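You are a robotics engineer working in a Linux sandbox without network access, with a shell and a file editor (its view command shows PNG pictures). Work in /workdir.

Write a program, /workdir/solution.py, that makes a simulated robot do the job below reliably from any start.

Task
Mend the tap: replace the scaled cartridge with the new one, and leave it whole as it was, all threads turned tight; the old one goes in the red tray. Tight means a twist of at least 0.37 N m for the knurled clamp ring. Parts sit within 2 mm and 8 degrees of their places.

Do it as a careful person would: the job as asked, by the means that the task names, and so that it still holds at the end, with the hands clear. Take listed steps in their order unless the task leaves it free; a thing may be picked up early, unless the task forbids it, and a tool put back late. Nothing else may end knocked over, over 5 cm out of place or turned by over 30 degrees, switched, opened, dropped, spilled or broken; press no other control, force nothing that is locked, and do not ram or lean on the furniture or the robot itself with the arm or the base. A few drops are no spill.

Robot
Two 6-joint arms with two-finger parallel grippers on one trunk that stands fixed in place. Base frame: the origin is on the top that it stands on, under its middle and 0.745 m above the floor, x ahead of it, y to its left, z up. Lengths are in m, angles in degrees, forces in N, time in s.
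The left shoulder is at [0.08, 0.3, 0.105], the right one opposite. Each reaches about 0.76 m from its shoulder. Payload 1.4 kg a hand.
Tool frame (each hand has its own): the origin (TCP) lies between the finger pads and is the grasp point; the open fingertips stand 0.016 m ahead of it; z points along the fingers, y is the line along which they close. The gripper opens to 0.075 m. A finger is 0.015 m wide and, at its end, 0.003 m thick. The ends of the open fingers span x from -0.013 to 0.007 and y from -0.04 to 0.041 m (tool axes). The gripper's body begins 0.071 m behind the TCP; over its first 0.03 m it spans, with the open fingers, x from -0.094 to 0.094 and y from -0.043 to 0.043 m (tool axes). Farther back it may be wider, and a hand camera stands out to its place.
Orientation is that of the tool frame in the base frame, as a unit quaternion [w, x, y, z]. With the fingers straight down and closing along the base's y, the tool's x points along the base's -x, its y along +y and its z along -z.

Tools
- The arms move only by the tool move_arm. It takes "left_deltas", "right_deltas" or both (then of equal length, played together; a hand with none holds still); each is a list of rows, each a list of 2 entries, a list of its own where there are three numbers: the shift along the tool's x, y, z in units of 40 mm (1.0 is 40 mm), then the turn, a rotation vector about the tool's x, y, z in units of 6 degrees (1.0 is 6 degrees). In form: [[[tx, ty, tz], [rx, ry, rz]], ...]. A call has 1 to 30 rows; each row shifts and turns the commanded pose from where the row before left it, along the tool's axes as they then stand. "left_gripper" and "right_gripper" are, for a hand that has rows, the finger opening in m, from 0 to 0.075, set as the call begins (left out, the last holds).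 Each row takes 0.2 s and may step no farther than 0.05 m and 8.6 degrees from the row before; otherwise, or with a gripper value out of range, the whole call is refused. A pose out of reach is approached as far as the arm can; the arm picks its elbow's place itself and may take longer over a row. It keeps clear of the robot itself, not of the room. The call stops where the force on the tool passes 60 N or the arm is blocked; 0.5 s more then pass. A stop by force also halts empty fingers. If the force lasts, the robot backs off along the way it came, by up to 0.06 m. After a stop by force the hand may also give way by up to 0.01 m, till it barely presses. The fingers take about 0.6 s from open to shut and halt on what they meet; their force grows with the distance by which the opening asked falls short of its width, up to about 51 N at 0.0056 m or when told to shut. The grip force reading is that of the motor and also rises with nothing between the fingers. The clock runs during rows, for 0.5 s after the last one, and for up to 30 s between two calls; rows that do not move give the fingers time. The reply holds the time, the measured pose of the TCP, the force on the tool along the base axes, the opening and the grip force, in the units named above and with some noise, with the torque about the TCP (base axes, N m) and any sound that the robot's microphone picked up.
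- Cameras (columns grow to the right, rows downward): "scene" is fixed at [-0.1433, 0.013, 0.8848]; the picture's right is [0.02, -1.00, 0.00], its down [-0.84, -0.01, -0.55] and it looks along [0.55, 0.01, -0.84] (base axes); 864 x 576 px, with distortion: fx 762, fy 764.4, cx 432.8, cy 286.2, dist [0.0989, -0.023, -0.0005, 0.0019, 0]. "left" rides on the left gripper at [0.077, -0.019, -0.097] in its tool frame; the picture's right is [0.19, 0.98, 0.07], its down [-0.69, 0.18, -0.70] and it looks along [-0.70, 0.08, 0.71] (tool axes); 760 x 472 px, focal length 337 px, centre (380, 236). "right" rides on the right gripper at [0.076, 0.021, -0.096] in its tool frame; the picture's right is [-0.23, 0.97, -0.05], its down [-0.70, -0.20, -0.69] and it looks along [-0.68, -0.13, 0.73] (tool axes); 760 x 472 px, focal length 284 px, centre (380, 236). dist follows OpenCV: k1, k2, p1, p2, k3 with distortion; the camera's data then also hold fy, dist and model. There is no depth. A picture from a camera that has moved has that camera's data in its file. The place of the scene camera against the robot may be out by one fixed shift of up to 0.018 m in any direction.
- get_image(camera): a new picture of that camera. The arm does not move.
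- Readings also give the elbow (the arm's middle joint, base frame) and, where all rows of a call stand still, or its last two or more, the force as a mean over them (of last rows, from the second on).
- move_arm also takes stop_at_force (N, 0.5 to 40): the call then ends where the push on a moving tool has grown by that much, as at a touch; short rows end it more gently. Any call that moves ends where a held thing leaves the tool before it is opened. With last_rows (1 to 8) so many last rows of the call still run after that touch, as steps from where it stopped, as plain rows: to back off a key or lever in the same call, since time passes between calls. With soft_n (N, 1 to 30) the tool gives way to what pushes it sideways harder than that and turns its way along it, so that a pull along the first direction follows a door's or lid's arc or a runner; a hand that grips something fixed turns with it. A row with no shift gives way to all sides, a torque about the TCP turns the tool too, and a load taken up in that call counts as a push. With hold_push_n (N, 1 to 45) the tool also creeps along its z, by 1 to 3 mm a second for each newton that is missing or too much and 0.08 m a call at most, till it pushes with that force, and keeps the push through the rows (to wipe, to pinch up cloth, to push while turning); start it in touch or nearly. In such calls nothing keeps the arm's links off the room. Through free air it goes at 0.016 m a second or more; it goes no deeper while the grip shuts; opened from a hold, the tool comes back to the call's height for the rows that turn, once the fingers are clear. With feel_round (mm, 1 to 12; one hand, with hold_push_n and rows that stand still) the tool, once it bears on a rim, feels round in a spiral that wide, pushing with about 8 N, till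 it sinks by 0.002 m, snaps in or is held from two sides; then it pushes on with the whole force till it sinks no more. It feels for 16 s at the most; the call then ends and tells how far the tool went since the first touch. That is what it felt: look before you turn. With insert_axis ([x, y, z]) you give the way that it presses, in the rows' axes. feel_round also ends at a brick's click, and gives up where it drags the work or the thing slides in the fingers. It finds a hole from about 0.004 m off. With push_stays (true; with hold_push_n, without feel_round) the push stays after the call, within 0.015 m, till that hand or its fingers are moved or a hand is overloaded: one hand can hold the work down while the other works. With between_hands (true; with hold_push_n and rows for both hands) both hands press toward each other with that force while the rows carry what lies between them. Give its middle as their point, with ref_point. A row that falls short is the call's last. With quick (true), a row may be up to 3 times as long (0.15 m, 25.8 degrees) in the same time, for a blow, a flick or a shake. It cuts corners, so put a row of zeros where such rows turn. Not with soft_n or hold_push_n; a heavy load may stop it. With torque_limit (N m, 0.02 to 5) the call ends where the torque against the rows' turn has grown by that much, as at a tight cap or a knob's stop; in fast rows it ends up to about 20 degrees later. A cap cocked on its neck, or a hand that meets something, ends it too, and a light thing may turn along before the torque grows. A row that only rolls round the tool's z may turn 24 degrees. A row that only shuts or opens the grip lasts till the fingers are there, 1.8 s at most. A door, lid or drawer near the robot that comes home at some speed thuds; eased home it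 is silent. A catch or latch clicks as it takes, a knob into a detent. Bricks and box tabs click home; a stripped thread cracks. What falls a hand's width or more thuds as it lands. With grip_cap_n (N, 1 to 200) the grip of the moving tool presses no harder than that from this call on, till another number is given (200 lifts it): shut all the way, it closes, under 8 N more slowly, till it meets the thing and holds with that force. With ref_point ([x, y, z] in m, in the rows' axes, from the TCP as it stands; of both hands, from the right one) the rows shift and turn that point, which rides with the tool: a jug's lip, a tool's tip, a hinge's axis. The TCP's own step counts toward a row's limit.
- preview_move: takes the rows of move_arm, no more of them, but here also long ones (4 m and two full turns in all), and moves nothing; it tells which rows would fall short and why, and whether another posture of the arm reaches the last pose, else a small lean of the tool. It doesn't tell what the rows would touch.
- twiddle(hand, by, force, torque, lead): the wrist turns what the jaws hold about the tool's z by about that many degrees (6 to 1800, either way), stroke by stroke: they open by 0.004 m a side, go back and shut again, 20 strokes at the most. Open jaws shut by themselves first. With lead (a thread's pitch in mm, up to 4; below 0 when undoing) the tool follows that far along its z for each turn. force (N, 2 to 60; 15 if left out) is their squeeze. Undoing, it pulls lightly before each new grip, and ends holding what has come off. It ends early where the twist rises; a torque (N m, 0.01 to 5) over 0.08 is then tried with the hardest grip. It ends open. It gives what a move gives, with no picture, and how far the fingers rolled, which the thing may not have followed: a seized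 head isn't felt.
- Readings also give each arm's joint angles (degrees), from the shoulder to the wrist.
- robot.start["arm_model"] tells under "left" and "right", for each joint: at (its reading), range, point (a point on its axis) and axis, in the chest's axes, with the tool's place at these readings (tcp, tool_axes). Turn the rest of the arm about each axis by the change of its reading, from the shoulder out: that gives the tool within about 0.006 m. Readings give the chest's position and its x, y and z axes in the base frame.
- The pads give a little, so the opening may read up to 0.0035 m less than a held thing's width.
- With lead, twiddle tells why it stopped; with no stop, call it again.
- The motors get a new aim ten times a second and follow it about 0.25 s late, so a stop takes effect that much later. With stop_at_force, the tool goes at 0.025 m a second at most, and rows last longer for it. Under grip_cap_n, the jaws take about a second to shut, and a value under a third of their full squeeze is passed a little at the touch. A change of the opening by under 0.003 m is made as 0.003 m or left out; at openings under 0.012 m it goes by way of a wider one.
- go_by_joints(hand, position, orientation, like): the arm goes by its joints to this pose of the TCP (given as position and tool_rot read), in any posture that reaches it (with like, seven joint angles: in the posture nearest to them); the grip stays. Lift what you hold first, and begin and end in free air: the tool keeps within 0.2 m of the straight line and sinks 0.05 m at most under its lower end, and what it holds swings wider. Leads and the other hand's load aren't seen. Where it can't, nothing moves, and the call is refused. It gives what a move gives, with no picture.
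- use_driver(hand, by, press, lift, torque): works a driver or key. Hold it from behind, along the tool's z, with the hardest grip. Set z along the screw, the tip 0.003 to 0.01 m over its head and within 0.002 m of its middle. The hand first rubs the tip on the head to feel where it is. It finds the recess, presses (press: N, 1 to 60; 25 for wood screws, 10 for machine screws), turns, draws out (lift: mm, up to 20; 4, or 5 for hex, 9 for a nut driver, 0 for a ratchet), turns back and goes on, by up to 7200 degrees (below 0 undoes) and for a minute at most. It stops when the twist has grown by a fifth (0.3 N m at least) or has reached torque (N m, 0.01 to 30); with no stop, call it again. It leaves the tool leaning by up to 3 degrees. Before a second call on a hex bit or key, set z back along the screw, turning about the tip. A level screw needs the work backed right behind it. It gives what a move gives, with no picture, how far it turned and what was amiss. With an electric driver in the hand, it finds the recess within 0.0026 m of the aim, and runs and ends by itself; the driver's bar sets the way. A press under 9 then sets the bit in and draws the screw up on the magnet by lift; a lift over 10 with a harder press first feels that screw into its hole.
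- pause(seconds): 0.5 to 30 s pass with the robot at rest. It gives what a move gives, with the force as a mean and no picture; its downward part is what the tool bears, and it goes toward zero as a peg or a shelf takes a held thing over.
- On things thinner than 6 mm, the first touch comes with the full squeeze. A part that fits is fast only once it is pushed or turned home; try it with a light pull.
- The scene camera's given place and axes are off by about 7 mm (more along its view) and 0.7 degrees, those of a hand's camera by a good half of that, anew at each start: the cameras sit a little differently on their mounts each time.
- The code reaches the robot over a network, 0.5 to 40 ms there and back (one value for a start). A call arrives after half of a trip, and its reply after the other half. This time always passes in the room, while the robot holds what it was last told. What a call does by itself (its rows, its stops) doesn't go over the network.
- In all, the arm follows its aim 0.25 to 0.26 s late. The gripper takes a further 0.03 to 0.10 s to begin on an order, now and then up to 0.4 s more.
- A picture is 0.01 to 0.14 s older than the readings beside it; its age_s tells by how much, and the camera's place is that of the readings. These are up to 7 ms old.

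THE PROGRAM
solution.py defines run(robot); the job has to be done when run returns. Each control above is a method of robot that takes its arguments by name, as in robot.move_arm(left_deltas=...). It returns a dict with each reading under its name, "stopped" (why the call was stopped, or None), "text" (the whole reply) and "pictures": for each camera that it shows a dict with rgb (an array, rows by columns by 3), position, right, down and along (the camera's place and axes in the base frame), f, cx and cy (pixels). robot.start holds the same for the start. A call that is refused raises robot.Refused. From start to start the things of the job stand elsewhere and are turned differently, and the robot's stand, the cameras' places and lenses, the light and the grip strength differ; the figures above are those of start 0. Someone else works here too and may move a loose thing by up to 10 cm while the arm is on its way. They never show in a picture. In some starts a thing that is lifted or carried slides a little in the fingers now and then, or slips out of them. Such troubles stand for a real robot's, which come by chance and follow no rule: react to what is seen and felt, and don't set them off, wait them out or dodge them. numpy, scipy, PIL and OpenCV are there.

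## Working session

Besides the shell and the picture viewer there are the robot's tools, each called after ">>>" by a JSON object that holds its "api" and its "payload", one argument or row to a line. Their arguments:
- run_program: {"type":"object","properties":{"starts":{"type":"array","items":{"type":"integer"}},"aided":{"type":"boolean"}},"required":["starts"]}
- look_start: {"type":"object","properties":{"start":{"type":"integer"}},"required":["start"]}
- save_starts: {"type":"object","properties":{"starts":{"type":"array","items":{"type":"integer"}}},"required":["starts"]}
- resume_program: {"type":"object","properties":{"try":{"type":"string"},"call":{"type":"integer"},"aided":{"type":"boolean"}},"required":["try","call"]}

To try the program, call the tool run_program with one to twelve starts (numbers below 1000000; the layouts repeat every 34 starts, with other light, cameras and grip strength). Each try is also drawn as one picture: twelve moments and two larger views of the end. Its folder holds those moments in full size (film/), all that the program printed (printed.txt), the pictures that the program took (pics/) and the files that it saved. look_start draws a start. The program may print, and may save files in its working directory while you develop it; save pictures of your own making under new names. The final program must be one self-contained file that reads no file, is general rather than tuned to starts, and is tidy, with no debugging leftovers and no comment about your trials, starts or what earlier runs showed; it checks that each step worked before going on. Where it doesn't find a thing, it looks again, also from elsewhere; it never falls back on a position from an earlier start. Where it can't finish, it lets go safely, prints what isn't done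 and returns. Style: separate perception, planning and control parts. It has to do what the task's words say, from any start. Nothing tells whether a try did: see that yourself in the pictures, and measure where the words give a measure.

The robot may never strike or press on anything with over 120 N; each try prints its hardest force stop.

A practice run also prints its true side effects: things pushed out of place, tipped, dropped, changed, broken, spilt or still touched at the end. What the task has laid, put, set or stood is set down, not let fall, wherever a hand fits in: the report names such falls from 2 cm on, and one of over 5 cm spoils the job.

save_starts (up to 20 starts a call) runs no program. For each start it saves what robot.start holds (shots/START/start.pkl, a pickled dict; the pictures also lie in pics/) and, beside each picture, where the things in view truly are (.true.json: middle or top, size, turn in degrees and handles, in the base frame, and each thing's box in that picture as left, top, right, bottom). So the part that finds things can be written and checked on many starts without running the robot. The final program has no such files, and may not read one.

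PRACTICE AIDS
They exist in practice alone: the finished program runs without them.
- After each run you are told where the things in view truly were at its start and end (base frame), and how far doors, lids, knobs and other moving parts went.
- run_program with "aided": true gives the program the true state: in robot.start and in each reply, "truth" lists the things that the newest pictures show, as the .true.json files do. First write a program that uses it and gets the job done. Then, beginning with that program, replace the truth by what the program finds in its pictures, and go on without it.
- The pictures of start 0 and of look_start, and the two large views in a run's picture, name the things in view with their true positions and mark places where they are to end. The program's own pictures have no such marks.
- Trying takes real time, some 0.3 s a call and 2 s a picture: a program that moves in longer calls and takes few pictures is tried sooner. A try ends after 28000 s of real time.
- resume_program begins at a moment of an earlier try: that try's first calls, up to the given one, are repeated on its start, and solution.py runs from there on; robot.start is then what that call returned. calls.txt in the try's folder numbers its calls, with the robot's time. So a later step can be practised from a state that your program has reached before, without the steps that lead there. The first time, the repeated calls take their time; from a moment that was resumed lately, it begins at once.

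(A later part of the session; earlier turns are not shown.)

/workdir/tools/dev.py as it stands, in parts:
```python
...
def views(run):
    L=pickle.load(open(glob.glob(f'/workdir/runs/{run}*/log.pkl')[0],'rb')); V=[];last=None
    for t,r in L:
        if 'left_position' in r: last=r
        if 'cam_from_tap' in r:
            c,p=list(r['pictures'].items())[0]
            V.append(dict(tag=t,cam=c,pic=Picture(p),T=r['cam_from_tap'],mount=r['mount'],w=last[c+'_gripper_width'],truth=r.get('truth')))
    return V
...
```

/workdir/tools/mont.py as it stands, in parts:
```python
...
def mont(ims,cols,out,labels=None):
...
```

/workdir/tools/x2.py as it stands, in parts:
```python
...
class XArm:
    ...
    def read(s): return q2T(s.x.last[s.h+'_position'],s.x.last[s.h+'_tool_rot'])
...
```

```bash
cd /workdir && cat src/d_models.py src/e_arm.py; cat tools/x2.py ex0.py mk.sh tools/dev.py
```

```text
# ======================================================================================
# Models of the hand and of the tap's parts (mm)
# ======================================================================================

FINGER = [(-40, -53.0, 7.1, 2.45, 18.7), (-13.1, -28.7, 7.1, 0.85, 7.5),
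          (0.5, -16.6, 7.1, 0.05, 5.05), (13.95, -3.8, 6.95, -0.05, 2.8)]
FINGER_ROOT = [(-75, -60, 14, 2, 36), (-40, -54, 8, 2, 20)]


def hand_solids(opening, weight=0.0):
    """The fingers and the gripper's body in the tool frame."""
    half = opening / MM / 2
    counts = [14] * 4 + [10] * 4 + [8] * 4 + [0] * 4 + [3] * 4
    margin = 0.0 if weight else 0.7
    solids = [box((-45, 30), (-70, 70), (-110, -66), weight=0)]
    for side in (-1, 1):
        def sections(table):
            return [(z + margin, x0 - margin, x1 + margin, *sorted((side * (half + y0), side * (half + y1 + margin))))
                    for z, x0, x1, y0, y1 in table]
        solids += [Loft(sections(FINGER), colour="dark", weight=weight, counts=counts),
                   Loft(sections(FINGER_ROOT), weight=0)]
    return solids


def limbs_only(solid):
    solid.counts[0][:] = 0
    return solid


PLATE = box((-65, 65), (-55, 55), (-0.5, 20.4), colour="blue", spacing=2.5)
BODY = [PLATE,
        Lathe([(0, 20.4), (30.8, 20.4), (30.8, 22), (28.1, 25), (28.1, 104), (0, 104)]),
        limbs_only(rod((0, -20, 57.6), (0, -106, 79.1), 10.2)),
        limbs_only(rod((0, -106, 79.1), (0, -118.5, 77.6), 10.2)),
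        rod((0, -106, 79), (0, -106, 56), 9, weight=0)]
DOME = [Lathe([(0, 104), (28.1, 104), (28.1, 126.9), (25.2, 131.6), (18, 135), (0, 135)])]
LEVER = [Lathe([(0, 140.3), (19.05, 140.3), (19.05, 163.9), (0, 163.9)]),
         Loft([(17, -8.9, 8.9, 157.5, 162.4), (85.8, -8.9, 8.9, 168.2, 173.0)], turn(x=90 * DEG))]
PLUG = [Lathe([(0, 163.9), (8.8, 163.9), (8.8, 173.2), (5.3, 175.2), (0, 175.2)], colour="red")]


# ======================================================================================
# Kinematics and calibration of one arm
# ======================================================================================

class Chain:
    """The six joints of an arm, from the model that the robot gives."""

    def __init__(self, start, side):
        model = start["arm_model"][side]
        self.used = [k for k, (low, high) in enumerate(model["range"]) if high > low]
        chest = pose(start["chest position"], np.array(start["chest axes"], float).T)
        self.home = np.array(model["at"])[self.used] * DEG
        self.limits = np.array(model["range"])[self.used] * DEG
        self.points = apply(chest, np.array(model["point"])[self.used])
        self.axes = unit(np.array(model["axis"])[self.used] @ chest[:3, :3].T)
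        self.tool = chest @ pose(model["tcp"], Rotation.from_matrix(np.array(model["tool_axes"]).T).as_matrix())
        self.foot = self.points[0] * [1, 1, 0]

    def links(self, joints):
        frames = [np.eye(4)]
        for point, axis, angle in zip(self.points, self.axes, joints - self.home):
            R = rotation(axis * angle)
            frames.append(frames[-1] @ pose(point - R @ point, R))
        return frames

    def forward(self, joints):
        return self.links(joints)[-1] @ self.tool

    def solve(self, target, joints):
        """The joint angles near the given ones that bring the tool to the target, or None."""
        for _ in range(40):
            frames = self.links(joints)
            tool = frames[-1] @ self.tool
            error = np.r_[target[:3, 3] - tool[:3, 3], rotation_vector(target @ inverse(tool))]
            if np.abs(error).max() < 2e-5:
                return joints
            axes = np.array([F[:3, :3] @ axis for F, axis in zip(frames, self.axes)])
            arms = np.array([tool[:3, 3] - apply(F, point) for F, point in zip(frames, self.points)])
            slopes = np.c_[np.cross(axes, arms), axes].T
            step = np.linalg.solve(slopes.T @ slopes + 1e-6 * np.eye(6), slopes.T @ error)
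            joints = joints + step * min(1, 0.35 / np.abs(step).max())
        return None

    def margin(self, joints):
        """How far the nearest joint is from its end."""
        if joints is None:
            return -np.pi
        return min((joints - self.limits[:, 0]).min(), (self.limits[:, 1] - joints).min())


class Calibration:
    """A Kalman filter for where a hand truly is against the tap.

    Its state: the joints' steady offsets (6), their play, which changes as they move (6), and the tap's
    place and heading (4). The frame in which these hold is called the world here.
    """
    OFFSET, PLAY = 1.8 * DEG, 0.3 * DEG

    def __init__(self, chain):
        self.chain = chain
        self.state = np.zeros(16)
        self.covariance = np.diag(np.r_[[self.OFFSET] * 6, [self.PLAY] * 6, np.ones(4)] ** 2)

    @property
    def offsets(self):
        return self.state[:6] + self.state[6:12]

    @property
    def tap(self):
        return pose(self.state[12:15]) @ turn(z=self.state[15])

    def put_tap(self, tap, spread):
        self.state[12:] = *tap[:3, 3], heading(tap)
        self.covariance[12:] = self.covariance[:, 12:] = 0
        self.covariance[12:, 12:] = np.diag(np.square(spread))

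    def moved(self, travel):
        """Lets the play be forgotten as the joints move."""
        keep = np.ones(16)
        keep[6:12] = np.exp(-0.03 - np.abs(travel) / (25 * DEG) - np.abs(travel).max() / (80 * DEG))
        self.state *= keep
        self.covariance = self.covariance * np.outer(keep, keep) + np.diag((1 - keep ** 2) * self.PLAY ** 2)

    def tool(self, joints, read, state=None):
        state = self.state if state is None else state
        return self.chain.forward(joints + state[:6] + state[6:12]) @ inverse(self.chain.forward(joints)) @ read

    def tap_in_tool(self, joints, read):
        """The tap's pose in the tool frame, and its slopes (a nudge in the tap's own frame) by the state."""
        def seen(state):
            return inverse(self.tool(joints, read, state)) @ pose(state[12:15]) @ turn(z=state[15])
        now = seen(self.state)
        slopes = np.array([as_six(inverse(now) @ seen(self.state + step)) / 1e-5 for step in 1e-5 * np.eye(16)]).T
        return now, slopes

    def update(self, slopes, prior, mean, covariance):
        """Takes in a fit of the tap's nudge that started from the given prior."""
        gain = self.covariance @ slopes.T @ np.linalg.inv(prior)
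        self.state = self.state + gain @ mean
        self.covariance = self.covariance - gain @ (prior - covariance) @ gain.T

import pickle,time
LOG=[]
np.set_printoptions(precision=1,suppress=True,linewidth=200)
def say(*a): print(*a,file=open('say.txt','a'))
def q2T(p,q): return pose(p,Rotation.from_quat([q[1],q[2],q[3],q[0]]).as_matrix())
def mm(T):
    s=as_six(T); return np.r_[s[:3]*1000,s[3:]/DEG]
DOWN=pose(matrix=np.diag([-1.,1,-1]))
def ori(az,tilt): return turn(z=az*DEG)@turn(y=-tilt*DEG)@DOWN
STILL=[[0,0,0],[0,0,0]]
class XArm:
    def __init__(s,x,h):
        s.x=x; s.h=h; s.chain=Chain(x.r.start,h); s.cal=Calibration(s.chain); s.aim=s.read; s.q0=s.q; s.mount=None
    @property
    def read(s): return q2T(s.x.last[s.h+'_position'],s.x.last[s.h+'_tool_rot'])
    @property
    def q(s): return np.array(s.x.last[s.h+'_joint angles'])[s.chain.used]*DEG
    @property
    def w(s): return s.x.last[s.h+'_gripper_width']
    @property
    def tool(s): return s.cal.tool(s.q,s.read)
    @property
    def intap(s): return inverse(s.cal.tap)@s.tool
    def toread(s,T):
        q=s.chain.solve(T,s.q+s.cal.offsets)
        if s.chain.margin(q-s.cal.offsets)<2*DEG: say('LIMIT',(q-s.cal.offsets)/DEG)
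        return s.chain.forward(q-s.cal.offsets)@inverse(s.chain.forward(s.q))@s.read
    def rows(s,T,step,ang):
        d=as_six(inverse(s.aim)@T); n=int(max(1,np.ceil(np.linalg.norm(d[:3])/step),np.ceil(np.linalg.norm(d[3:])/DEG/ang)))
        P=[blend(s.aim,T,i/n) for i in range(n+1)]
        D=[as_six(inverse(a)@b) for a,b in zip(P,P[1:])]
        return [[(d[:3]/0.04).tolist(),(d[3:]/DEG/6).tolist()] for d in D]
    def took(s,r,tag=''):
        s.x.last=s.x.rec('move',r); s.cal.moved(s.q-s.q0); s.q0=s.q; h=s.h
        extra=[l for l in r['text'].split('\n') if not l.startswith(('left_','right_','clock','chest','left joints','right joints','truth'))]
        T=s.intap; e=s.read[:3,3]-s.aim[:3,3]
        say(f'#{s.x.n}',tag,h[0],'t',r['clock'],'p',T[:3,3]*1000,'err',e*1000,'rot',rotation_vector(s.read@inverse(s.aim))/DEG,'F',r[h+'_wrist_force'],'T',r[h+'_wrist_torque'],'dq',s.dq(),'w',r[h+'_gripper_width'],r[h+'_finger_force'],*([r['stopped']] if r['stopped'] else []),*extra)
        if any('out of reach' in l for l in extra) or r['stopped']: s.aim=s.read; say('resync')
        return r
    def cmd(s,T,grip=None,step=0.04,ang=7,still=0,tag='',**kw):
        rows=s.rows(T,step,ang)+[STILL]*still; s.aim=T
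        while rows:
            a={s.h+'_deltas':rows[:30]}; rows=rows[30:]
            if grip is not None: a[s.h+'_gripper']=grip
            r=s.took(s.x.r.move_arm(**a,**kw),tag)
        return r
    def go(s,T,**kw): return s.cmd(s.toread(s.cal.tap@T),**kw)
    def rel(s,x=0,y=0,z=0,**kw):
        a=s.toread(s.tool); b=s.toread(pose(s.cal.tap[:3,:3]@[x*MM,y*MM,z*MM])@s.tool)
        return s.cmd(s.aim@inverse(a)@b,**kw)
    def spin(s,deg,step=5,**kw):
        a=s.toread(s.tool); b=s.toread(s.cal.tap@turn(z=deg*DEG)@s.intap)
        return s.cmd(s.aim@inverse(a)@b,ang=step,**kw)
    def jac(s,q):
        c=s.chain; fr=c.links(q); tool=fr[-1]@c.tool
        axes=np.array([F[:3,:3]@a for F,a in zip(fr,c.axes)]); arms=np.array([tool[:3,3]-apply(F,p) for F,p in zip(fr,c.points)])
        return np.c_[np.cross(axes,arms),axes].T
    def loaded(s,T,w):
        q=s.chain.solve(T,s.q); return s.chain.forward(q+s.jac(q).T@np.array(w,float)/np.array([80,80,80,30,30,10.]))
    def dq(s): return (s.chain.solve(s.aim,s.q)-s.chain.solve(s.read,s.q))/DEG
    def sync(s):
        T=s.read; q=Rotation.from_matrix(T[:3,:3]).as_quat(); s.aim=T
        s.took(s.x.r.go_by_joints(hand=s.h,position=T[:3,3].tolist(),orientation=[q[3],*q[:3]],like=list(s.x.last[s.h+'_joint angles'])),'sync')
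    def grip(s,w,**kw): return s.cmd(s.aim,grip=w,still=3,**kw)
    def fine(s,T,n=4,tol=0.4):
        for k in range(n):
            want=s.toread(s.cal.tap@T); e=as_six(inverse(s.read)@want)
            if np.linalg.norm(e[:3])<tol*MM: break
            s.cmd(s.aim@nudge(e*0.7),still=1,tag='fine')
    def pic(s,tag='pic'):
        r=s.x.rec(tag,s.x.r.get_image(camera=s.h)); P=Picture(r['pictures'][s.h])
        if s.mount is None:
            M=inverse(P.given)@s.read; hs=hand_solids(s.w,1.0)
            f=best_fit(lambda l:[(P,[(x,nudge(l)@M) for x in hs])],[2.5*MM,2.5*MM,4*MM]+[0.3*DEG]*3); s.mount=nudge(f.numbers)@M
        r['cam_from_tap']=LOG[-1][1]['cam_from_tap']=s.mount@inverse(s.intap); LOG[-1][1]['mount']=s.mount
        return P
    def look(s,solids,tag='look'):
        P=s.pic(tag); now,J=s.cal.tap_in_tool(s.q,s.read); C=J@s.cal.covariance@J.T+np.diag([0.1*MM]*3+[0.05*DEG]*3)**2
        hs=[(x,s.mount) for x in hand_solids(s.w)]
        before=s.intap
        f=best_fit(lambda l:[(P,[(x,s.mount@now@nudge(l)) for x in solids]+hs)],C)
        if f.support>0.25: s.cal.update(J,C,f.numbers,f.covariance)
        LOG[-1][1]['cam_from_tap']=s.mount@inverse(s.intap)
        say(f'#{s.x.n} look',s.h,'sup %.2f n %d'%(f.support,f.count),'change',mm(inverse(before)@s.intap),'p',s.intap[:3,3]*1000)
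        return P
class X:
    def __init__(s,robot):
        s.r=robot; s.last=robot.start; s.n=-1; s.rec('start',robot.start)
        s.L=XArm(s,'left'); s.R=XArm(s,'right')
    def rec(s,tag,r):
        s.n+=1; LOG.append((tag,dict(r))); return r
    def truth(s,*names):
        r=s.rec('scene',s.r.get_image(camera='scene')); T=inverse(s.TT)
        say('truth',*[f"{t['name']} {apply(T,t['centre'])*1000} yaw {t['yaw']-heading(s.TT)/DEG:.0f} tilt {t['tilt']};" for t in r['truth'] if 'yaw' in t and 'centre' in t and any(n in t['name'] for n in names)])
    def settruth(s):
        T={t['name']:t for t in s.r.start['truth']}; b=T['spare basin mixer']; p=T['lever plug']['centre']
        s.TT=pose((p[0],p[1],b['foot_top_z'][0]),rotation((0,0,b['yaw']*DEG)))
        for a in (s.L,s.R): a.cal.put_tap(s.TT,[1*MM]*3+[0.5*DEG])
    def az(s,a):
        d=apply(inverse(s.TT),a.chain.foot); return np.arctan2(-d[1],-d[0])/DEG
    def state(s):
        return dict(n=s.n,TT=s.TT,arms=[(a.cal.state.tolist(),a.cal.covariance.tolist(),a.aim.tolist(),a.mount.tolist()) for a in (s.L,s.R)])
    def restore(s,d):
        s.TT=np.array(d['TT']); s.n=d['n']
        for a,v in zip((s.L,s.R),d['arms']): a.cal.state,a.cal.covariance,a.aim,a.mount=map(np.array,v)
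    def save(s):
        pickle.dump(LOG,open('log.pkl','wb')); d=s.state(); d['TT']=d['TT'].tolist(); open('state.txt','w').write('STATE='+repr(d)+'\n')
def at(az,d,z,tilt=22,side=0):
    return turn(z=az*DEG)@shift(d*MM,side*MM,z*MM)@ori(0,tilt)
def run(robot):
    x=X(robot)
    if 'STATE' in globals(): x.restore(STATE)
    try: steps(x,x.L,x.R)
    finally: x.save()
ALL=BODY+DOME+LEVER+PLUG
def spot(x,px,py,z,tilt=22,da=0):
    return inverse(x.TT)@shift(px,py,x.TT[2,3]+z*MM)@ori(np.degrees(np.arctan2(py-0.3,px-0.06))+da,tilt)
def put(x,L,px,py,z,w,top=215):
    L.go(spot(x,px,py,top)); L.go(spot(x,px,py,z+25)); L.pic()
    L.go(spot(x,px,py,z+4),step=0.006,still=1)
    for k in range(4): L.rel(z=-3,still=1,tag='down')
    L.rel(z=4,still=1); L.grip(w); L.pic(); L.rel(z=45,step=0.01); L.pic(); L.go(spot(x,px,py,top))
def onto(x,L,az,z,w,solids,d=-1.6):
    L.go(at(az,-50,210),grip=w); L.look(solids)
    L.go(at(az,d,z+35),still=1); L.look(solids)
    L.go(at(az,d,z+10),step=0.008,still=1); L.look(solids)
    L.go(at(az,d,z),step=0.004,still=1); L.fine(at(az,d,z),n=2); L.look(solids); x.R.pic()
def press(x,R,P=15,lean=52,r=48):
    ar=x.az(R); R.sync()
    tip=lambda d,z,l=lean,roll=90: at(ar,d,z,l)@turn(z=roll*DEG)@shift(-1.6*MM,0,-14*MM)
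    R.go(at(ar,-160,170,45),grip=0.0); R.look(BODY); R.go(tip(-120,90),still=1); R.look(BODY); R.go(tip(-r-5,40),still=1); R.look(BODY)
    R.go(tip(-r,27),step=0.005,still=1); R.look(BODY); R.go(tip(-r,19),step=0.003,still=1); T=R.read
    for f in (0.5,1): R.cmd(R.loaded(T,[0,0,-P*f,0,0,0]),step=0.01,still=1,tag='press')
    R.look(BODY); return T
def pull(L,travel,P=3):
    T0=L.read; T=T0
    for k in range(30):
        up=(L.read[2,3]-T0[2,3]); moved=up-(T[2,3]-T0[2,3]); T=shift(z=up)@T0
        if up>travel: break
        P=P+2.5 if moved<2*MM else P
        r=L.cmd(L.loaded(T,[0,0,P,0,0,0]),still=1,tag='pull %.1f'%P)
    L.cmd(shift(z=up)@T0,still=1)
#!/bin/bash
# mk.sh [run dir whose state to resume]
cat src/[a-e]_*.py tools/x2.py ex0.py ex.py > solution.py
[ -n "$1" ] && cat $1/state.txt >> solution.py && tail -1 $1/calls.txt
exit 0
import sys,pickle,glob,json,os,time
sys.path.insert(0,'/workdir/tools')
for _f in sorted(glob.glob('/workdir/src/[a-y]_*.py')): exec(compile(open(_f).read(),_f,'exec'))
from mont import mont
np.set_printoptions(precision=2,suppress=True,linewidth=170)
def overlay(pic,solids,sc=3,pad=25,roi=None,flip=True,size=None):
    o=Outline(pic,solids)
    if roi is None:
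        px=o.pixels if len(o.pixels) else np.array([[0,0],[pic.width,pic.height]])
        x0,y0=np.maximum(px.min(0)-pad,0).astype(int); x1,y1=np.minimum(px.max(0)+pad,[pic.width,pic.height]).astype(int)
    else: x0,y0,x1,y1=roi
    if size: sc=size/max(x1-x0,y1-y0)
    im=cv2.resize(pic.rgb[y0:y1,x0:x1,::-1].astype(np.uint8),None,fx=sc,fy=sc,interpolation=cv2.INTER_CUBIC)
    for p,r in zip(o.pixels,o.rim):
        q=((p-[x0,y0]+0.5)*sc-0.5)*16
        cv2.circle(im,(int(q[0]),int(q[1])),14,(0,255,0) if r else (255,0,255),-1,cv2.LINE_AA,4)
    return np.ascontiguousarray(im[::-1,::-1]) if flip else im
def q2T(p,q): return pose(p,Rotation.from_quat([q[1],q[2],q[3],q[0]]).as_matrix())
def loadlog(run):
    """list of dicts: cam, pic, reading(last)"""
    L=pickle.load(open(sorted(glob.glob(f'/workdir/runs/{run}/log.pkl')+glob.glob(f'/workdir/runs/{run}_*/log.pkl'))[0],'rb')); out=[]; last=None
    for tag,r in L:
        if 'left_position' in r: last=r
        for c,p in r.get('pictures',{}).items():
            out.append(dict(tag=tag,cam=c,pic=Picture(p),read=last,truth=r.get('truth'),
                tool=q2T(last[c+'_position'],last[c+'_tool_rot']) if c!='scene' else None))
    return out,L
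def mm(T):
    s=as_six(T); return np.r_[s[:3]*1000,s[3:]/DEG]
def bundle(items,g0,gs,rounds=((10,6),(6,3),(3,2),(2,),(2,)),verbose=True,minsup=0.0):
    """items: list of (scene(g,l), local spread). g0 dict name->value, gs dict/number sigma (same units)."""
    names=list(g0); g=np.array([g0[n] for n in names],float); gi=g.copy()
    sg=np.array([gs.get(n,gs.get('*')) if isinstance(gs,dict) else gs for n in names],float)
    loc=[None]*len(items); D=lambda v:dict(zip(names,v))
    for reaches in rounds:
        H=np.diag(1/sg**2); b=-(g-gi)/sg**2; sups=[]
        for i,(sc,sp) in enumerate(items):
            f=Fit(lambda l:sc(D(g),l),sp,reaches,loc[i]); loc[i]=f.numbers; sups.append(f.support)
            if f.support<minsup: continue
            outs=[Outline(p,s) for p,s in sc(D(g),f.numbers)]; J=[]
            n=len(f.numbers)
            for k in range(n+len(g)):
                d=np.zeros(n+len(g)); d[k]=1e-5 if k<n else 0.01
                v=sc(D(g+d[n:]),f.numbers+d[:n])
                J.append(np.concatenate([o.offsets(x[1]) for o,x in zip(outs,v)])/d[k])
            J=np.array(J).T; J[np.abs(J)>1e5]=0
            r=reaches[-1]
            for o in outs: o.search(r)
            found,score,w=(np.concatenate([getattr(o,a) for o in outs]) for a in ('found','score','weight'))
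            s=max(0.45*r,0.6); m=score*np.exp(-0.5*(found/s)**2); sh=m/(m.sum(1,keepdims=True)+0.2); t=w/(5*(0.7*s)**2)
            A=J.T@(J*(t*sh.sum(1))[:,None]); c=J.T@(t*(sh*found).sum(1))
            A[:n,:n]+=f.prior; c[:n]-=f.prior@f.numbers
            K=np.linalg.solve(A[:n,:n],A[:n,n:]).T
            H+=A[n:,n:]-K@A[:n,n:]; b+=c[n:]-K@c[:n]
        g=g+np.linalg.solve(H,b); sd=np.sqrt(np.diag(np.linalg.inv(H)))
    if verbose: print(' '.join(f'{n}={v:.2f}({s:.2f})' for n,v,s in zip(names,g,sd))); print('support',np.array(sups))
    return D(g),loc
def views(run):
    L=pickle.load(open(glob.glob(f'/workdir/runs/{run}*/log.pkl')[0],'rb')); V=[];last=None
    for t,r in L:
        if 'left_position' in r: last=r
        if 'cam_from_tap' in r:
            c,p=list(r['pictures'].items())[0]
            V.append(dict(tag=t,cam=c,pic=Picture(p),T=r['cam_from_tap'],mount=r['mount'],w=last[c+'_gripper_width'],truth=r.get('truth')))
    return V
def frozen(f,g0):
    """same edge counts whatever g is"""
    ref=f(g0)
    def h(g):
        out=[]
        for s,r in zip(f(g),ref):
            if s is r: out.append(s)
            elif isinstance(s,Lathe): s.counts=r.counts; out.append(s)
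            else: out.append(Loft(s.sections/MM,s.frame,s.colour,s.weight,r.counts))
        return out
    return h
def item(v,f,g0,sp=(1.5,0.5),T=None):
    hs=[(s,v['mount']) for s in hand_solids(v['w'])]; f=frozen(f,g0); T=v['T'] if T is None else T
    return (lambda g,l:[(v['pic'],[(s,T@nudge(l)) for s in f(g)]+hs)],[sp[0]*MM]*3+[sp[1]*DEG]*3)
```

```bash
cd /workdir && ls -la runs/*/ | awk '/^runs/ || /log.pkl/ {print $1,$5,$9}'; ls shots/0 shots/0/pics; du -sh runs shots; nproc; free -m; df -h /workdir | tail -1; cat tools/short.sh tools/last.py tools/mont.py; cat ex.py
```

```text
runs/003_start0/:  
-rw-r--r-- 17064173 log.pkl
runs/004_start0/:  
-rw-r--r-- 16063665 log.pkl
runs/005_start1/:  
-rw-r--r-- 25704880 log.pkl
runs/005_start10/:  
-rw-r--r-- 25708151 log.pkl
runs/005_start13/:  
-rw-r--r-- 25708126 log.pkl
runs/005_start3/:  
-rw-r--r-- 25709635 log.pkl
runs/005_start4/:  
-rw-r--r-- 25708043 log.pkl
runs/005_start7/:  
-rw-r--r-- 25709070 log.pkl
runs/006_start0/:  
-rw-r--r-- 19278069 log.pkl
runs/007_start0/:  
-rw-r--r-- 17546938 log.pkl
runs/008_start0/:  
-rw-r--r-- 19685994 log.pkl
runs/009_start0/:  
-rw-r--r-- 37742744 log.pkl
runs/010_start0/:  
-rw-r--r-- 18613760 log.pkl
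runs/011_start0/:  
-rw-r--r-- 8446739 log.pkl
runs/012_start0/:  
-rw-r--r-- 27934141 log.pkl
runs/013_start0/:  
-rw-r--r-- 34237509 log.pkl
runs/014_start0/:  
-rw-r--r-- 4816480 log.pkl
runs/015_start0/:  
-rw-r--r-- 31663214 log.pkl
shots/0:
pics
start.pkl

shots/0/pics:
000_left.json
000_left.png
000_left.true.json
000_right.json
000_right.png
000_right.true.json
000_scene.json
000_scene.png
000_scene.true.json
416M	runs
206M	shots
2
               total        used        free      shared  buff/cache   available
Mem:            3984         326        2889          13         996        3657
Swap:              0           0           0
/dev/vda        252G  2.1G   80G   3% /
#!/bin/bash
cat runs/$1*/say.txt | sed 's/spare basin mixer//; s/  */ /g; s/ rot \[[^]]*\]//; s/ T \[[^]]*\]//; s/ dq \[[^]]*\]//; s/ t [0-9.]*//; s/hand out of reach, approached as far as the arm can//' | cut -c1-${2:-190}
import sys; exec(open('/workdir/tools/dev.py').read())
run=sys.argv[1]; n=[int(a) for a in sys.argv[2].split(',')]; half=float(sys.argv[3]) if len(sys.argv)>3 else 0.045; cols=int(sys.argv[4]) if len(sys.argv)>4 else 4
L=pickle.load(open(glob.glob(f'/workdir/runs/{run}*/log.pkl')[0],'rb')); V=[];last=None
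for t,r in L:
    if 'left_position' in r: last=r
    if 'cam_from_tap' in r: V.append((r,last))
ims=[]
for i in n:
    r,last=V[i]; c,p=list(r['pictures'].items())[0]; P=Picture(p)
    LT=[x for x,_ in V[:(i%len(V))+1] if 'left' in x['pictures']][-1]
    tcp=apply(inverse(LT['cam_from_tap'])@LT['mount'],[0,0,0])-[0,0,0.02]
    X=apply(r['cam_from_tap'],tcp); px=P.project(X); h=half*P.focal[0]/X[2]
    up=P.project(apply(r['cam_from_tap'],tcp+[0,0,0.01]))-px
    M=cv2.getRotationMatrix2D(tuple(px),np.degrees(np.arctan2(up[0],-up[1])),220/h); M[:,2]+=[220-px[0],220-px[1]]
    ims.append(cv2.warpAffine((255*(P.rgb[...,::-1]/255)**0.85).astype(np.uint8),M,(440,440),flags=cv2.INTER_CUBIC))
mont(ims,cols,'/workdir/view/a.png',n); print(len(V))
import sys,cv2,numpy as np
def mont(ims,cols,out,labels=None):
    h=max(i.shape[0] for i in ims); w=max(i.shape[1] for i in ims)
    rows=(len(ims)+cols-1)//cols
    M=np.zeros((rows*h,cols*w,3),np.uint8)
    for k,i in enumerate(ims):
        if i.ndim==2: i=cv2.cvtColor(i,cv2.COLOR_GRAY2BGR)
        r,c=divmod(k,cols); M[r*h:r*h+i.shape[0],c*w:c*w+i.shape[1]]=i
        if labels is not None: cv2.putText(M,str(labels[k]),(c*w+4,r*h+16),0,0.55,(0,255,255),2)
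    cv2.imwrite(out,M)
if __name__=='__main__':
    out=sys.argv[1]; cols=int(sys.argv[2]); sc=float(sys.argv[3])
    ims=[cv2.resize(cv2.imread(f),None,fx=sc,fy=sc,interpolation=cv2.INTER_AREA if sc<1 else cv2.INTER_CUBIC) for f in sys.argv[4:]]
    mont(ims,cols,out,[f.split('/')[-1] for f in sys.argv[4:]])
def steps(x,L,R):
    x.n=312; L.aim=L.read; az=x.az(L); ar=x.az(R)
    T=press(x,R); x.truth('basin')
    pull(L,40*MM); x.truth('basin','scaled'); L.pic()
    R.cmd(T,step=0.01); R.rel(z=15); R.rel(x=-70*np.cos(ar*DEG),y=-70*np.sin(ar*DEG),z=50); R.go(at(ar,-135,185,38),grip=0.075); R.look(BODY); L.sync(); L.pic()
    L.go(spot(x,0.2,-0.0,215)); L.pic(); R.go(at(ar,-100,200,25)); R.look(BODY); R.go(at(ar,-180,200,38))
    put(x,L,0.148,-0.054,152-86+4,0.04); x.truth('scaled')
    for a,d,z,t in ((az,-30,180,22),(az+50,0,165,15),(az-50,0,165,15),(az,-5,150,10)):
        L.go(at(a,d,z,t),grip=0.075,still=1); L.look(BODY)
    L.go(at(az,-30,215))
    for z,da,t in ((150,0,22),(100,0,22),(100,60,22),(100,-60,22),(75,0,22),(75,60,22),(75,-60,22)):
        L.go(spot(x,0.359,0.284,z,t,da),still=1); L.pic('new')
```

View /workdir/start0/pics/000_scene.png

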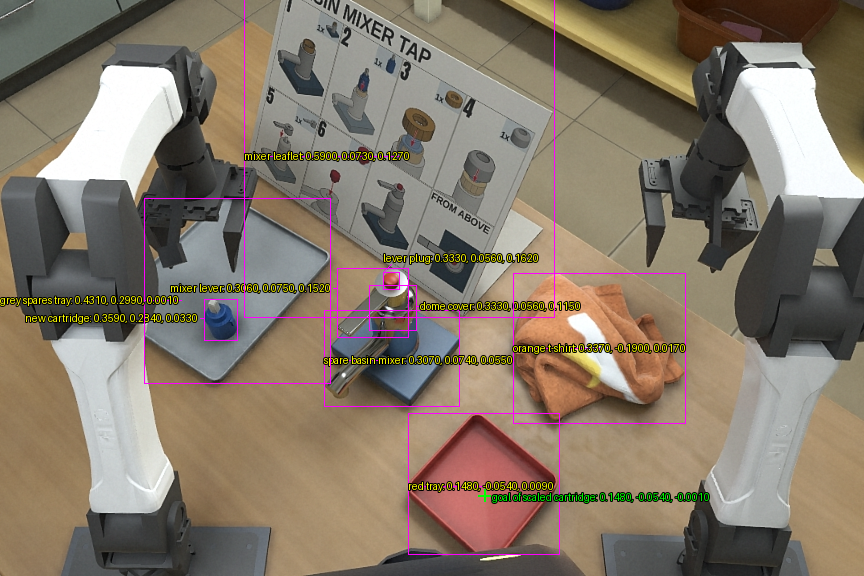

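View /workdir/view/a.png

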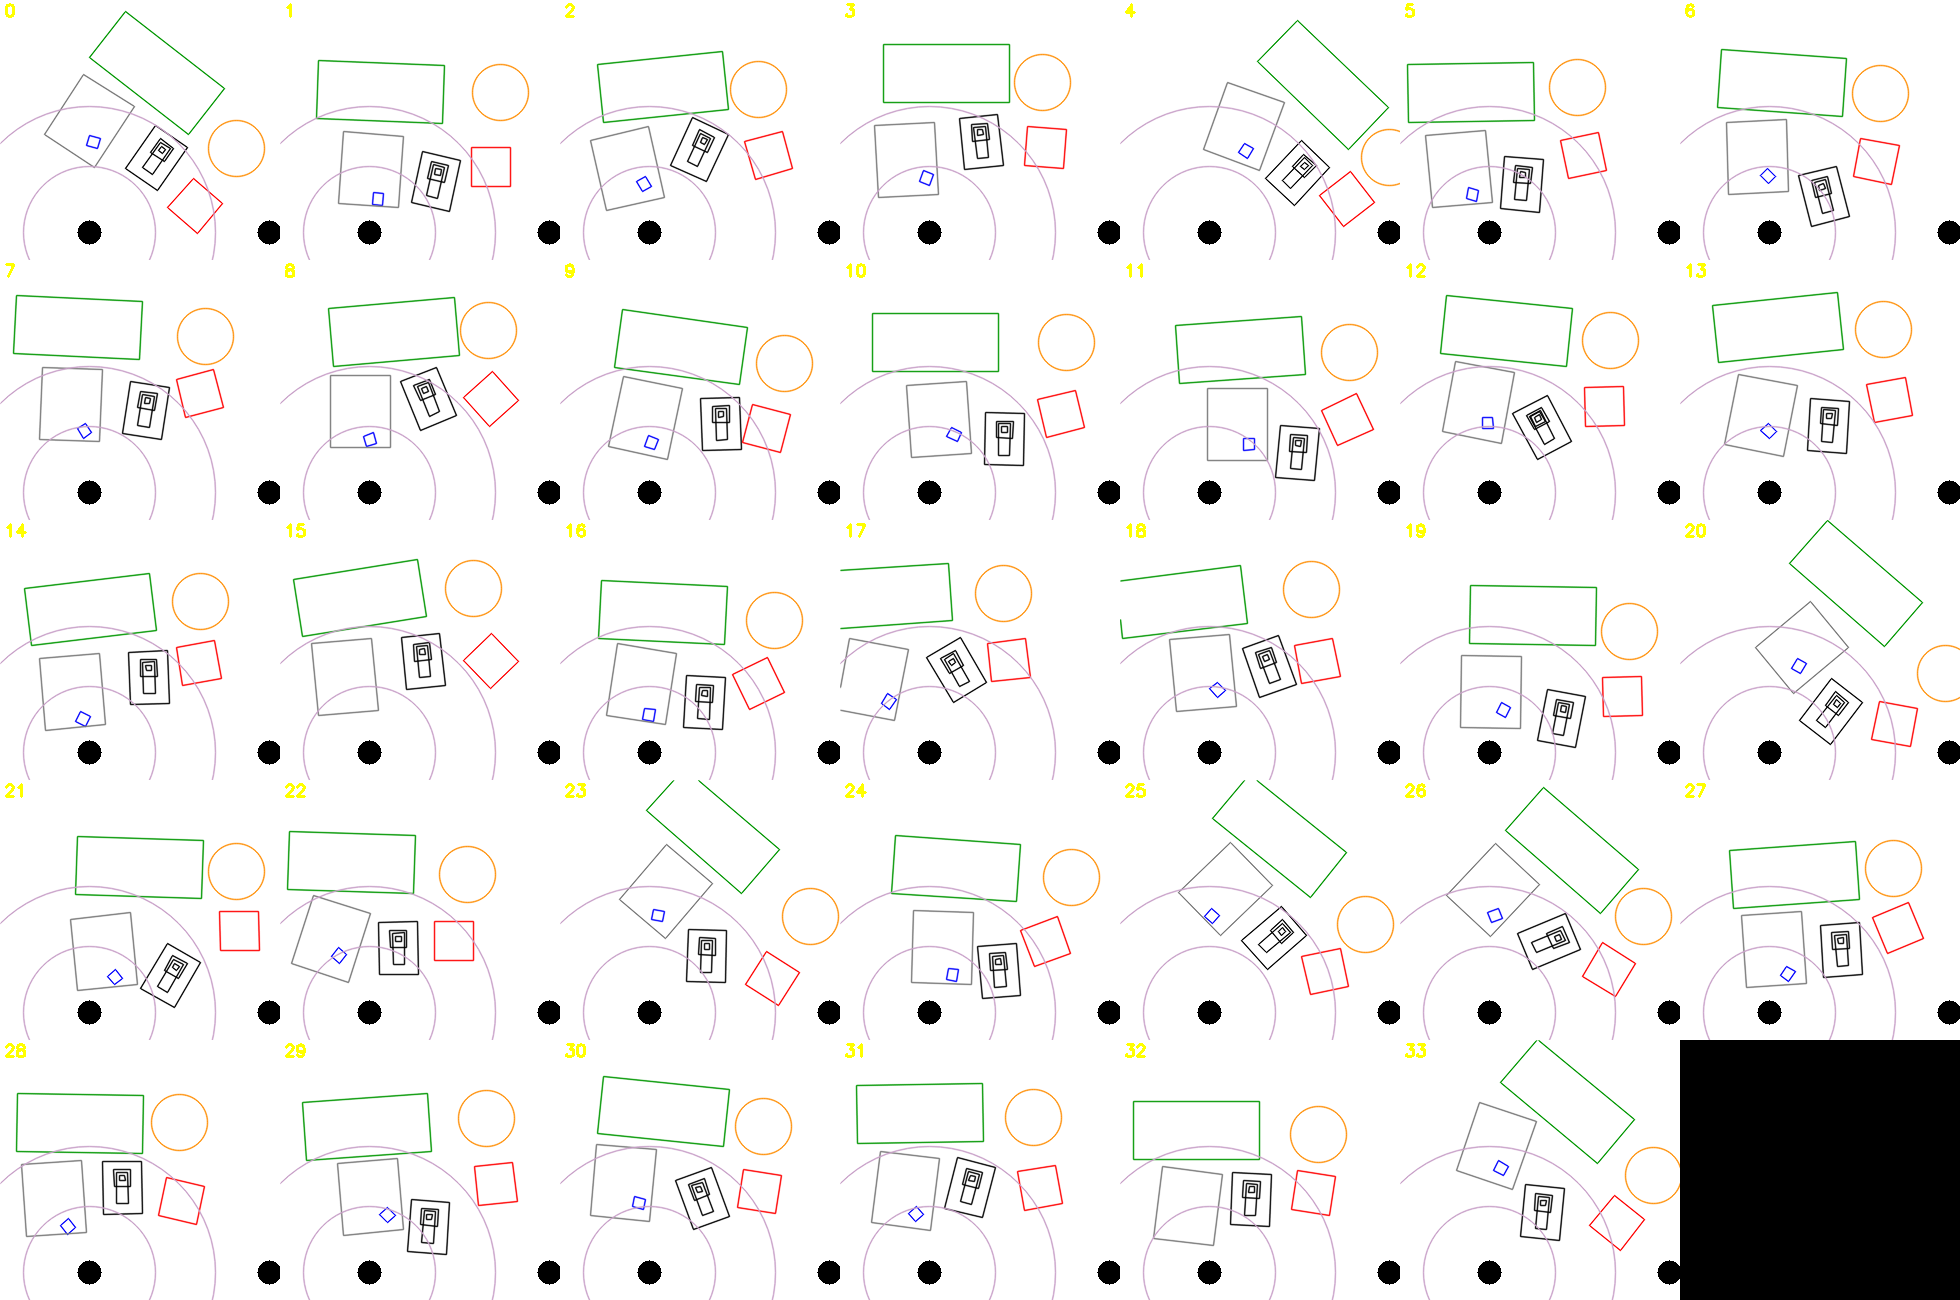

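View /workdir/view/b.png

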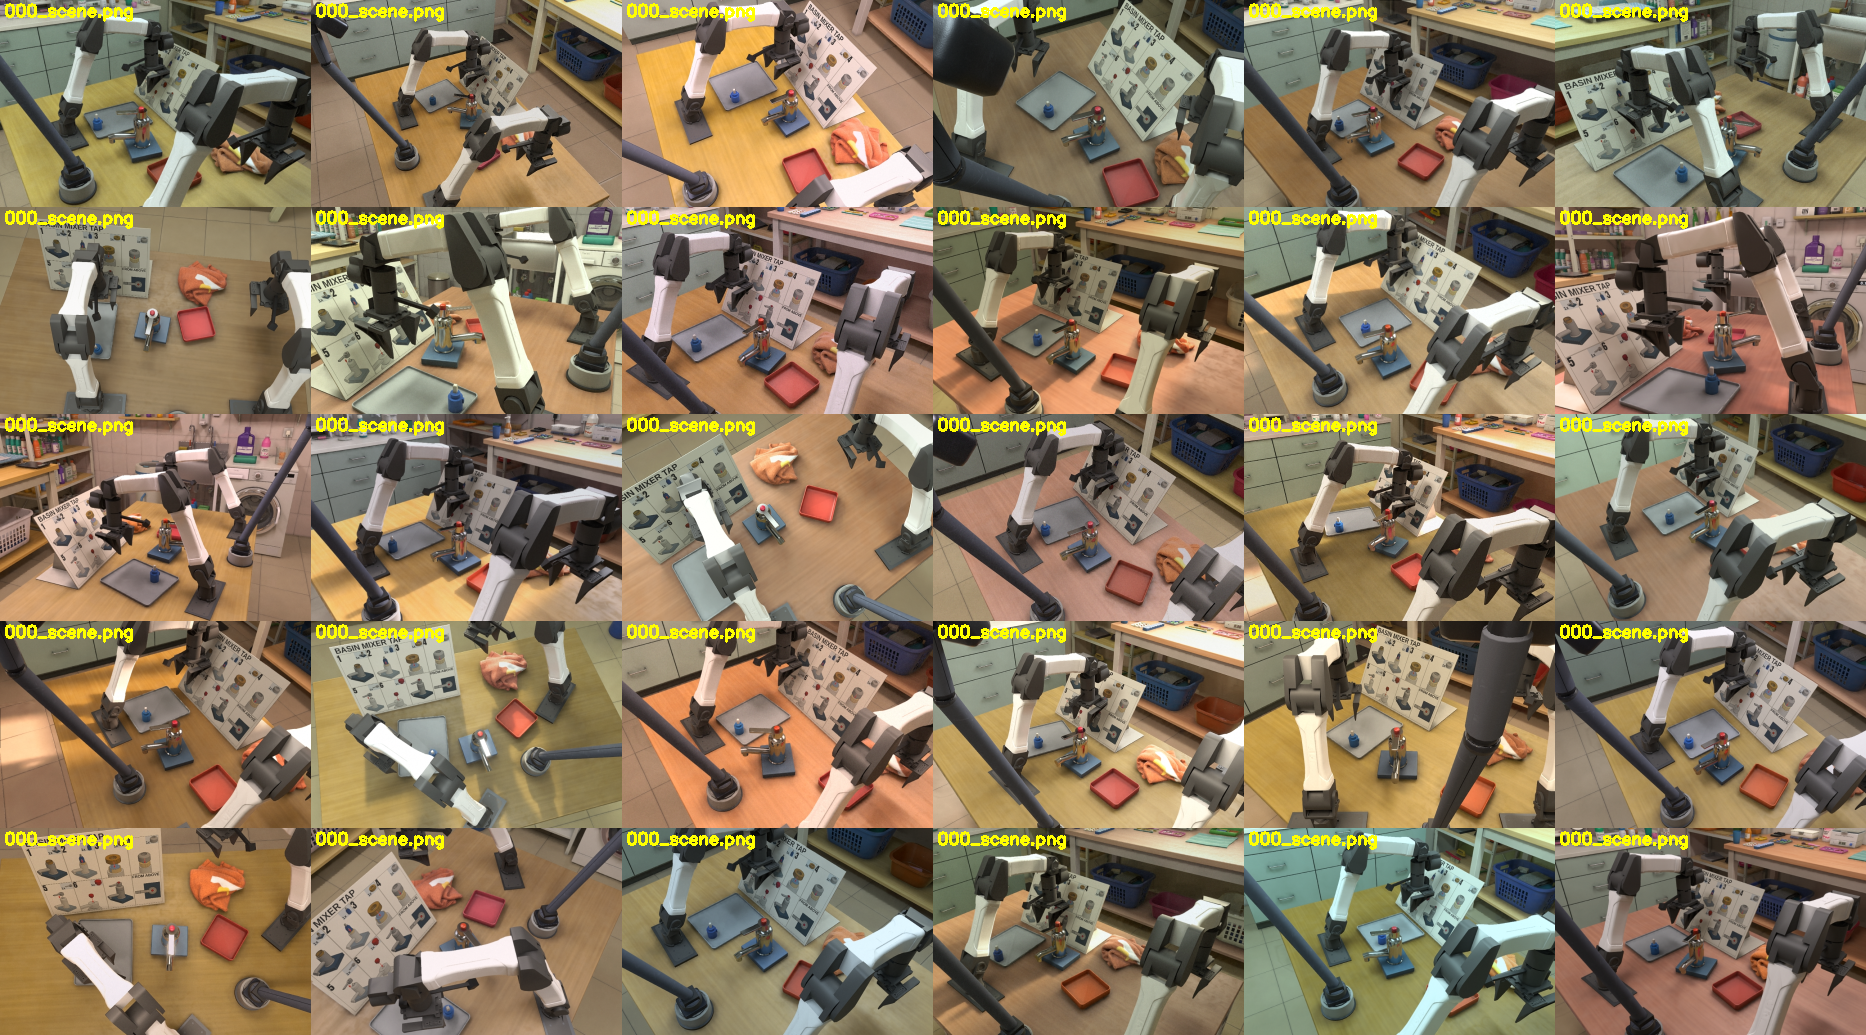

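```bash
cd /workdir && ls -la --time-style=full-iso runs/00[45]*/log.pkl runs/005_start1/ runs/015_start0/; tail -3 runs/005_start1/calls.txt; cat runs/015_start0/printed.txt | head; cat > /tmp/a.py <<'E'
exec(open('/workdir/tools/dev.py').read())
V=views('015')
print(len(V))
ims=[np.ascontiguousarray(cv2.resize(V[i]['pic'].rgb[::-1,::-1,::-1].astype(np.uint8),None,fx=.8,fy=.8)) for i in (0,3,5,6,7,9,10,12,17,20,21,25)]
mont(ims,3,'/workdir/view/a.png',(0,3,5,6,7,9,10,12,17,20,21,25))
s=pickle.load(open('shots/1/start.pkl','rb')); print(s.keys()); print(s['arm_model']['left']); print(s['text'][:1500])
E
python3 /tmp/a.py
```

```text
-rw-r--r-- 1 agent agent 16063665 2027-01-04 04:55:00.560793690 +0000 runs/004_start0/log.pkl
-rw-r--r-- 1 agent agent 25704880 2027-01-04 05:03:10.672811603 +0000 runs/005_start1/log.pkl
-rw-r--r-- 1 agent agent 25708151 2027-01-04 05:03:10.264811588 +0000 runs/005_start10/log.pkl
-rw-r--r-- 1 agent agent 25708126 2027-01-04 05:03:35.880812524 +0000 runs/005_start13/log.pkl
-rw-r--r-- 1 agent agent 25709635 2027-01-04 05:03:09.472811559 +0000 runs/005_start3/log.pkl
-rw-r--r-- 1 agent agent 25708043 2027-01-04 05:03:32.492812401 +0000 runs/005_start4/log.pkl
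-rw-r--r-- 1 agent agent 25709070 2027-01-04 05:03:09.856811573 +0000 runs/005_start7/log.pkl

runs/005_start1/:
total 26552
drwxr-xr-x  2 agent agent     4096 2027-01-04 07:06:16.726487672 +0000 .
drwxr-xr-x 20 agent agent     4096 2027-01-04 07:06:33.078488362 +0000 ..
-rw-r--r--  1 agent agent      759 1970-01-01 00:00:00.000000000 +0000 calls.txt
-rw-r--r--  1 agent agent  1457207 1970-01-01 00:00:00.000000000 +0000 film.png
-rw-r--r--  1 agent agent 25704880 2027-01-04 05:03:10.672811603 +0000 log.pkl
-rw-r--r--  1 agent agent     3711 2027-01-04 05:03:08.500811524 +0000 printed.txt
-rw-r--r--  1 agent agent     4808 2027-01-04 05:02:29.954544014 +0000 solution.py

runs/015_start0/:
total 32524
drwxr-xr-x  2 agent agent     4096 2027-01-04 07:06:33.326488372 +0000 .
drwxr-xr-x 20 agent agent     4096 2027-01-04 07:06:33.078488362 +0000 ..
-rw-r--r--  1 agent agent     8147 1970-01-01 00:00:00.000000000 +0000 calls.txt
-rw-r--r--  1 agent agent  1539842 1970-01-01 00:00:00.000000000 +0000 film.png
-rw-r--r--  1 agent agent 31663214 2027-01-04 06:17:27.752974506 +0000 log.pkl
-rw-r--r--  1 agent agent        0 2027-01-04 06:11:49.813787527 +0000 printed.txt
-rw-r--r--  1 agent agent    11842 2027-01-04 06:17:26.784974470 +0000 say.txt
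-rw-r--r--  1 agent agent    52269 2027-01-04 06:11:49.353525234 +0000 solution.py
-rw-r--r--  1 agent agent    14373 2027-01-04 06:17:27.758287994 +0000 state.txt
38 30.1 s move_arm
39 30.2 s get_image
40 30.2 s get_image
24Traceback (most recent call last):
  File "/tmp/a.py", line 4, in <module>
    ims=[np.ascontiguousarray(cv2.resize(V[i]['pic'].rgb[::-1,::-1,::-1].astype(np.uint8),None,fx=.8,fy=.8)) for i in (0,3,5,6,7,9,10,12,17,20,21,25)]
                                         ~^^^
IndexError: list index out of range
```

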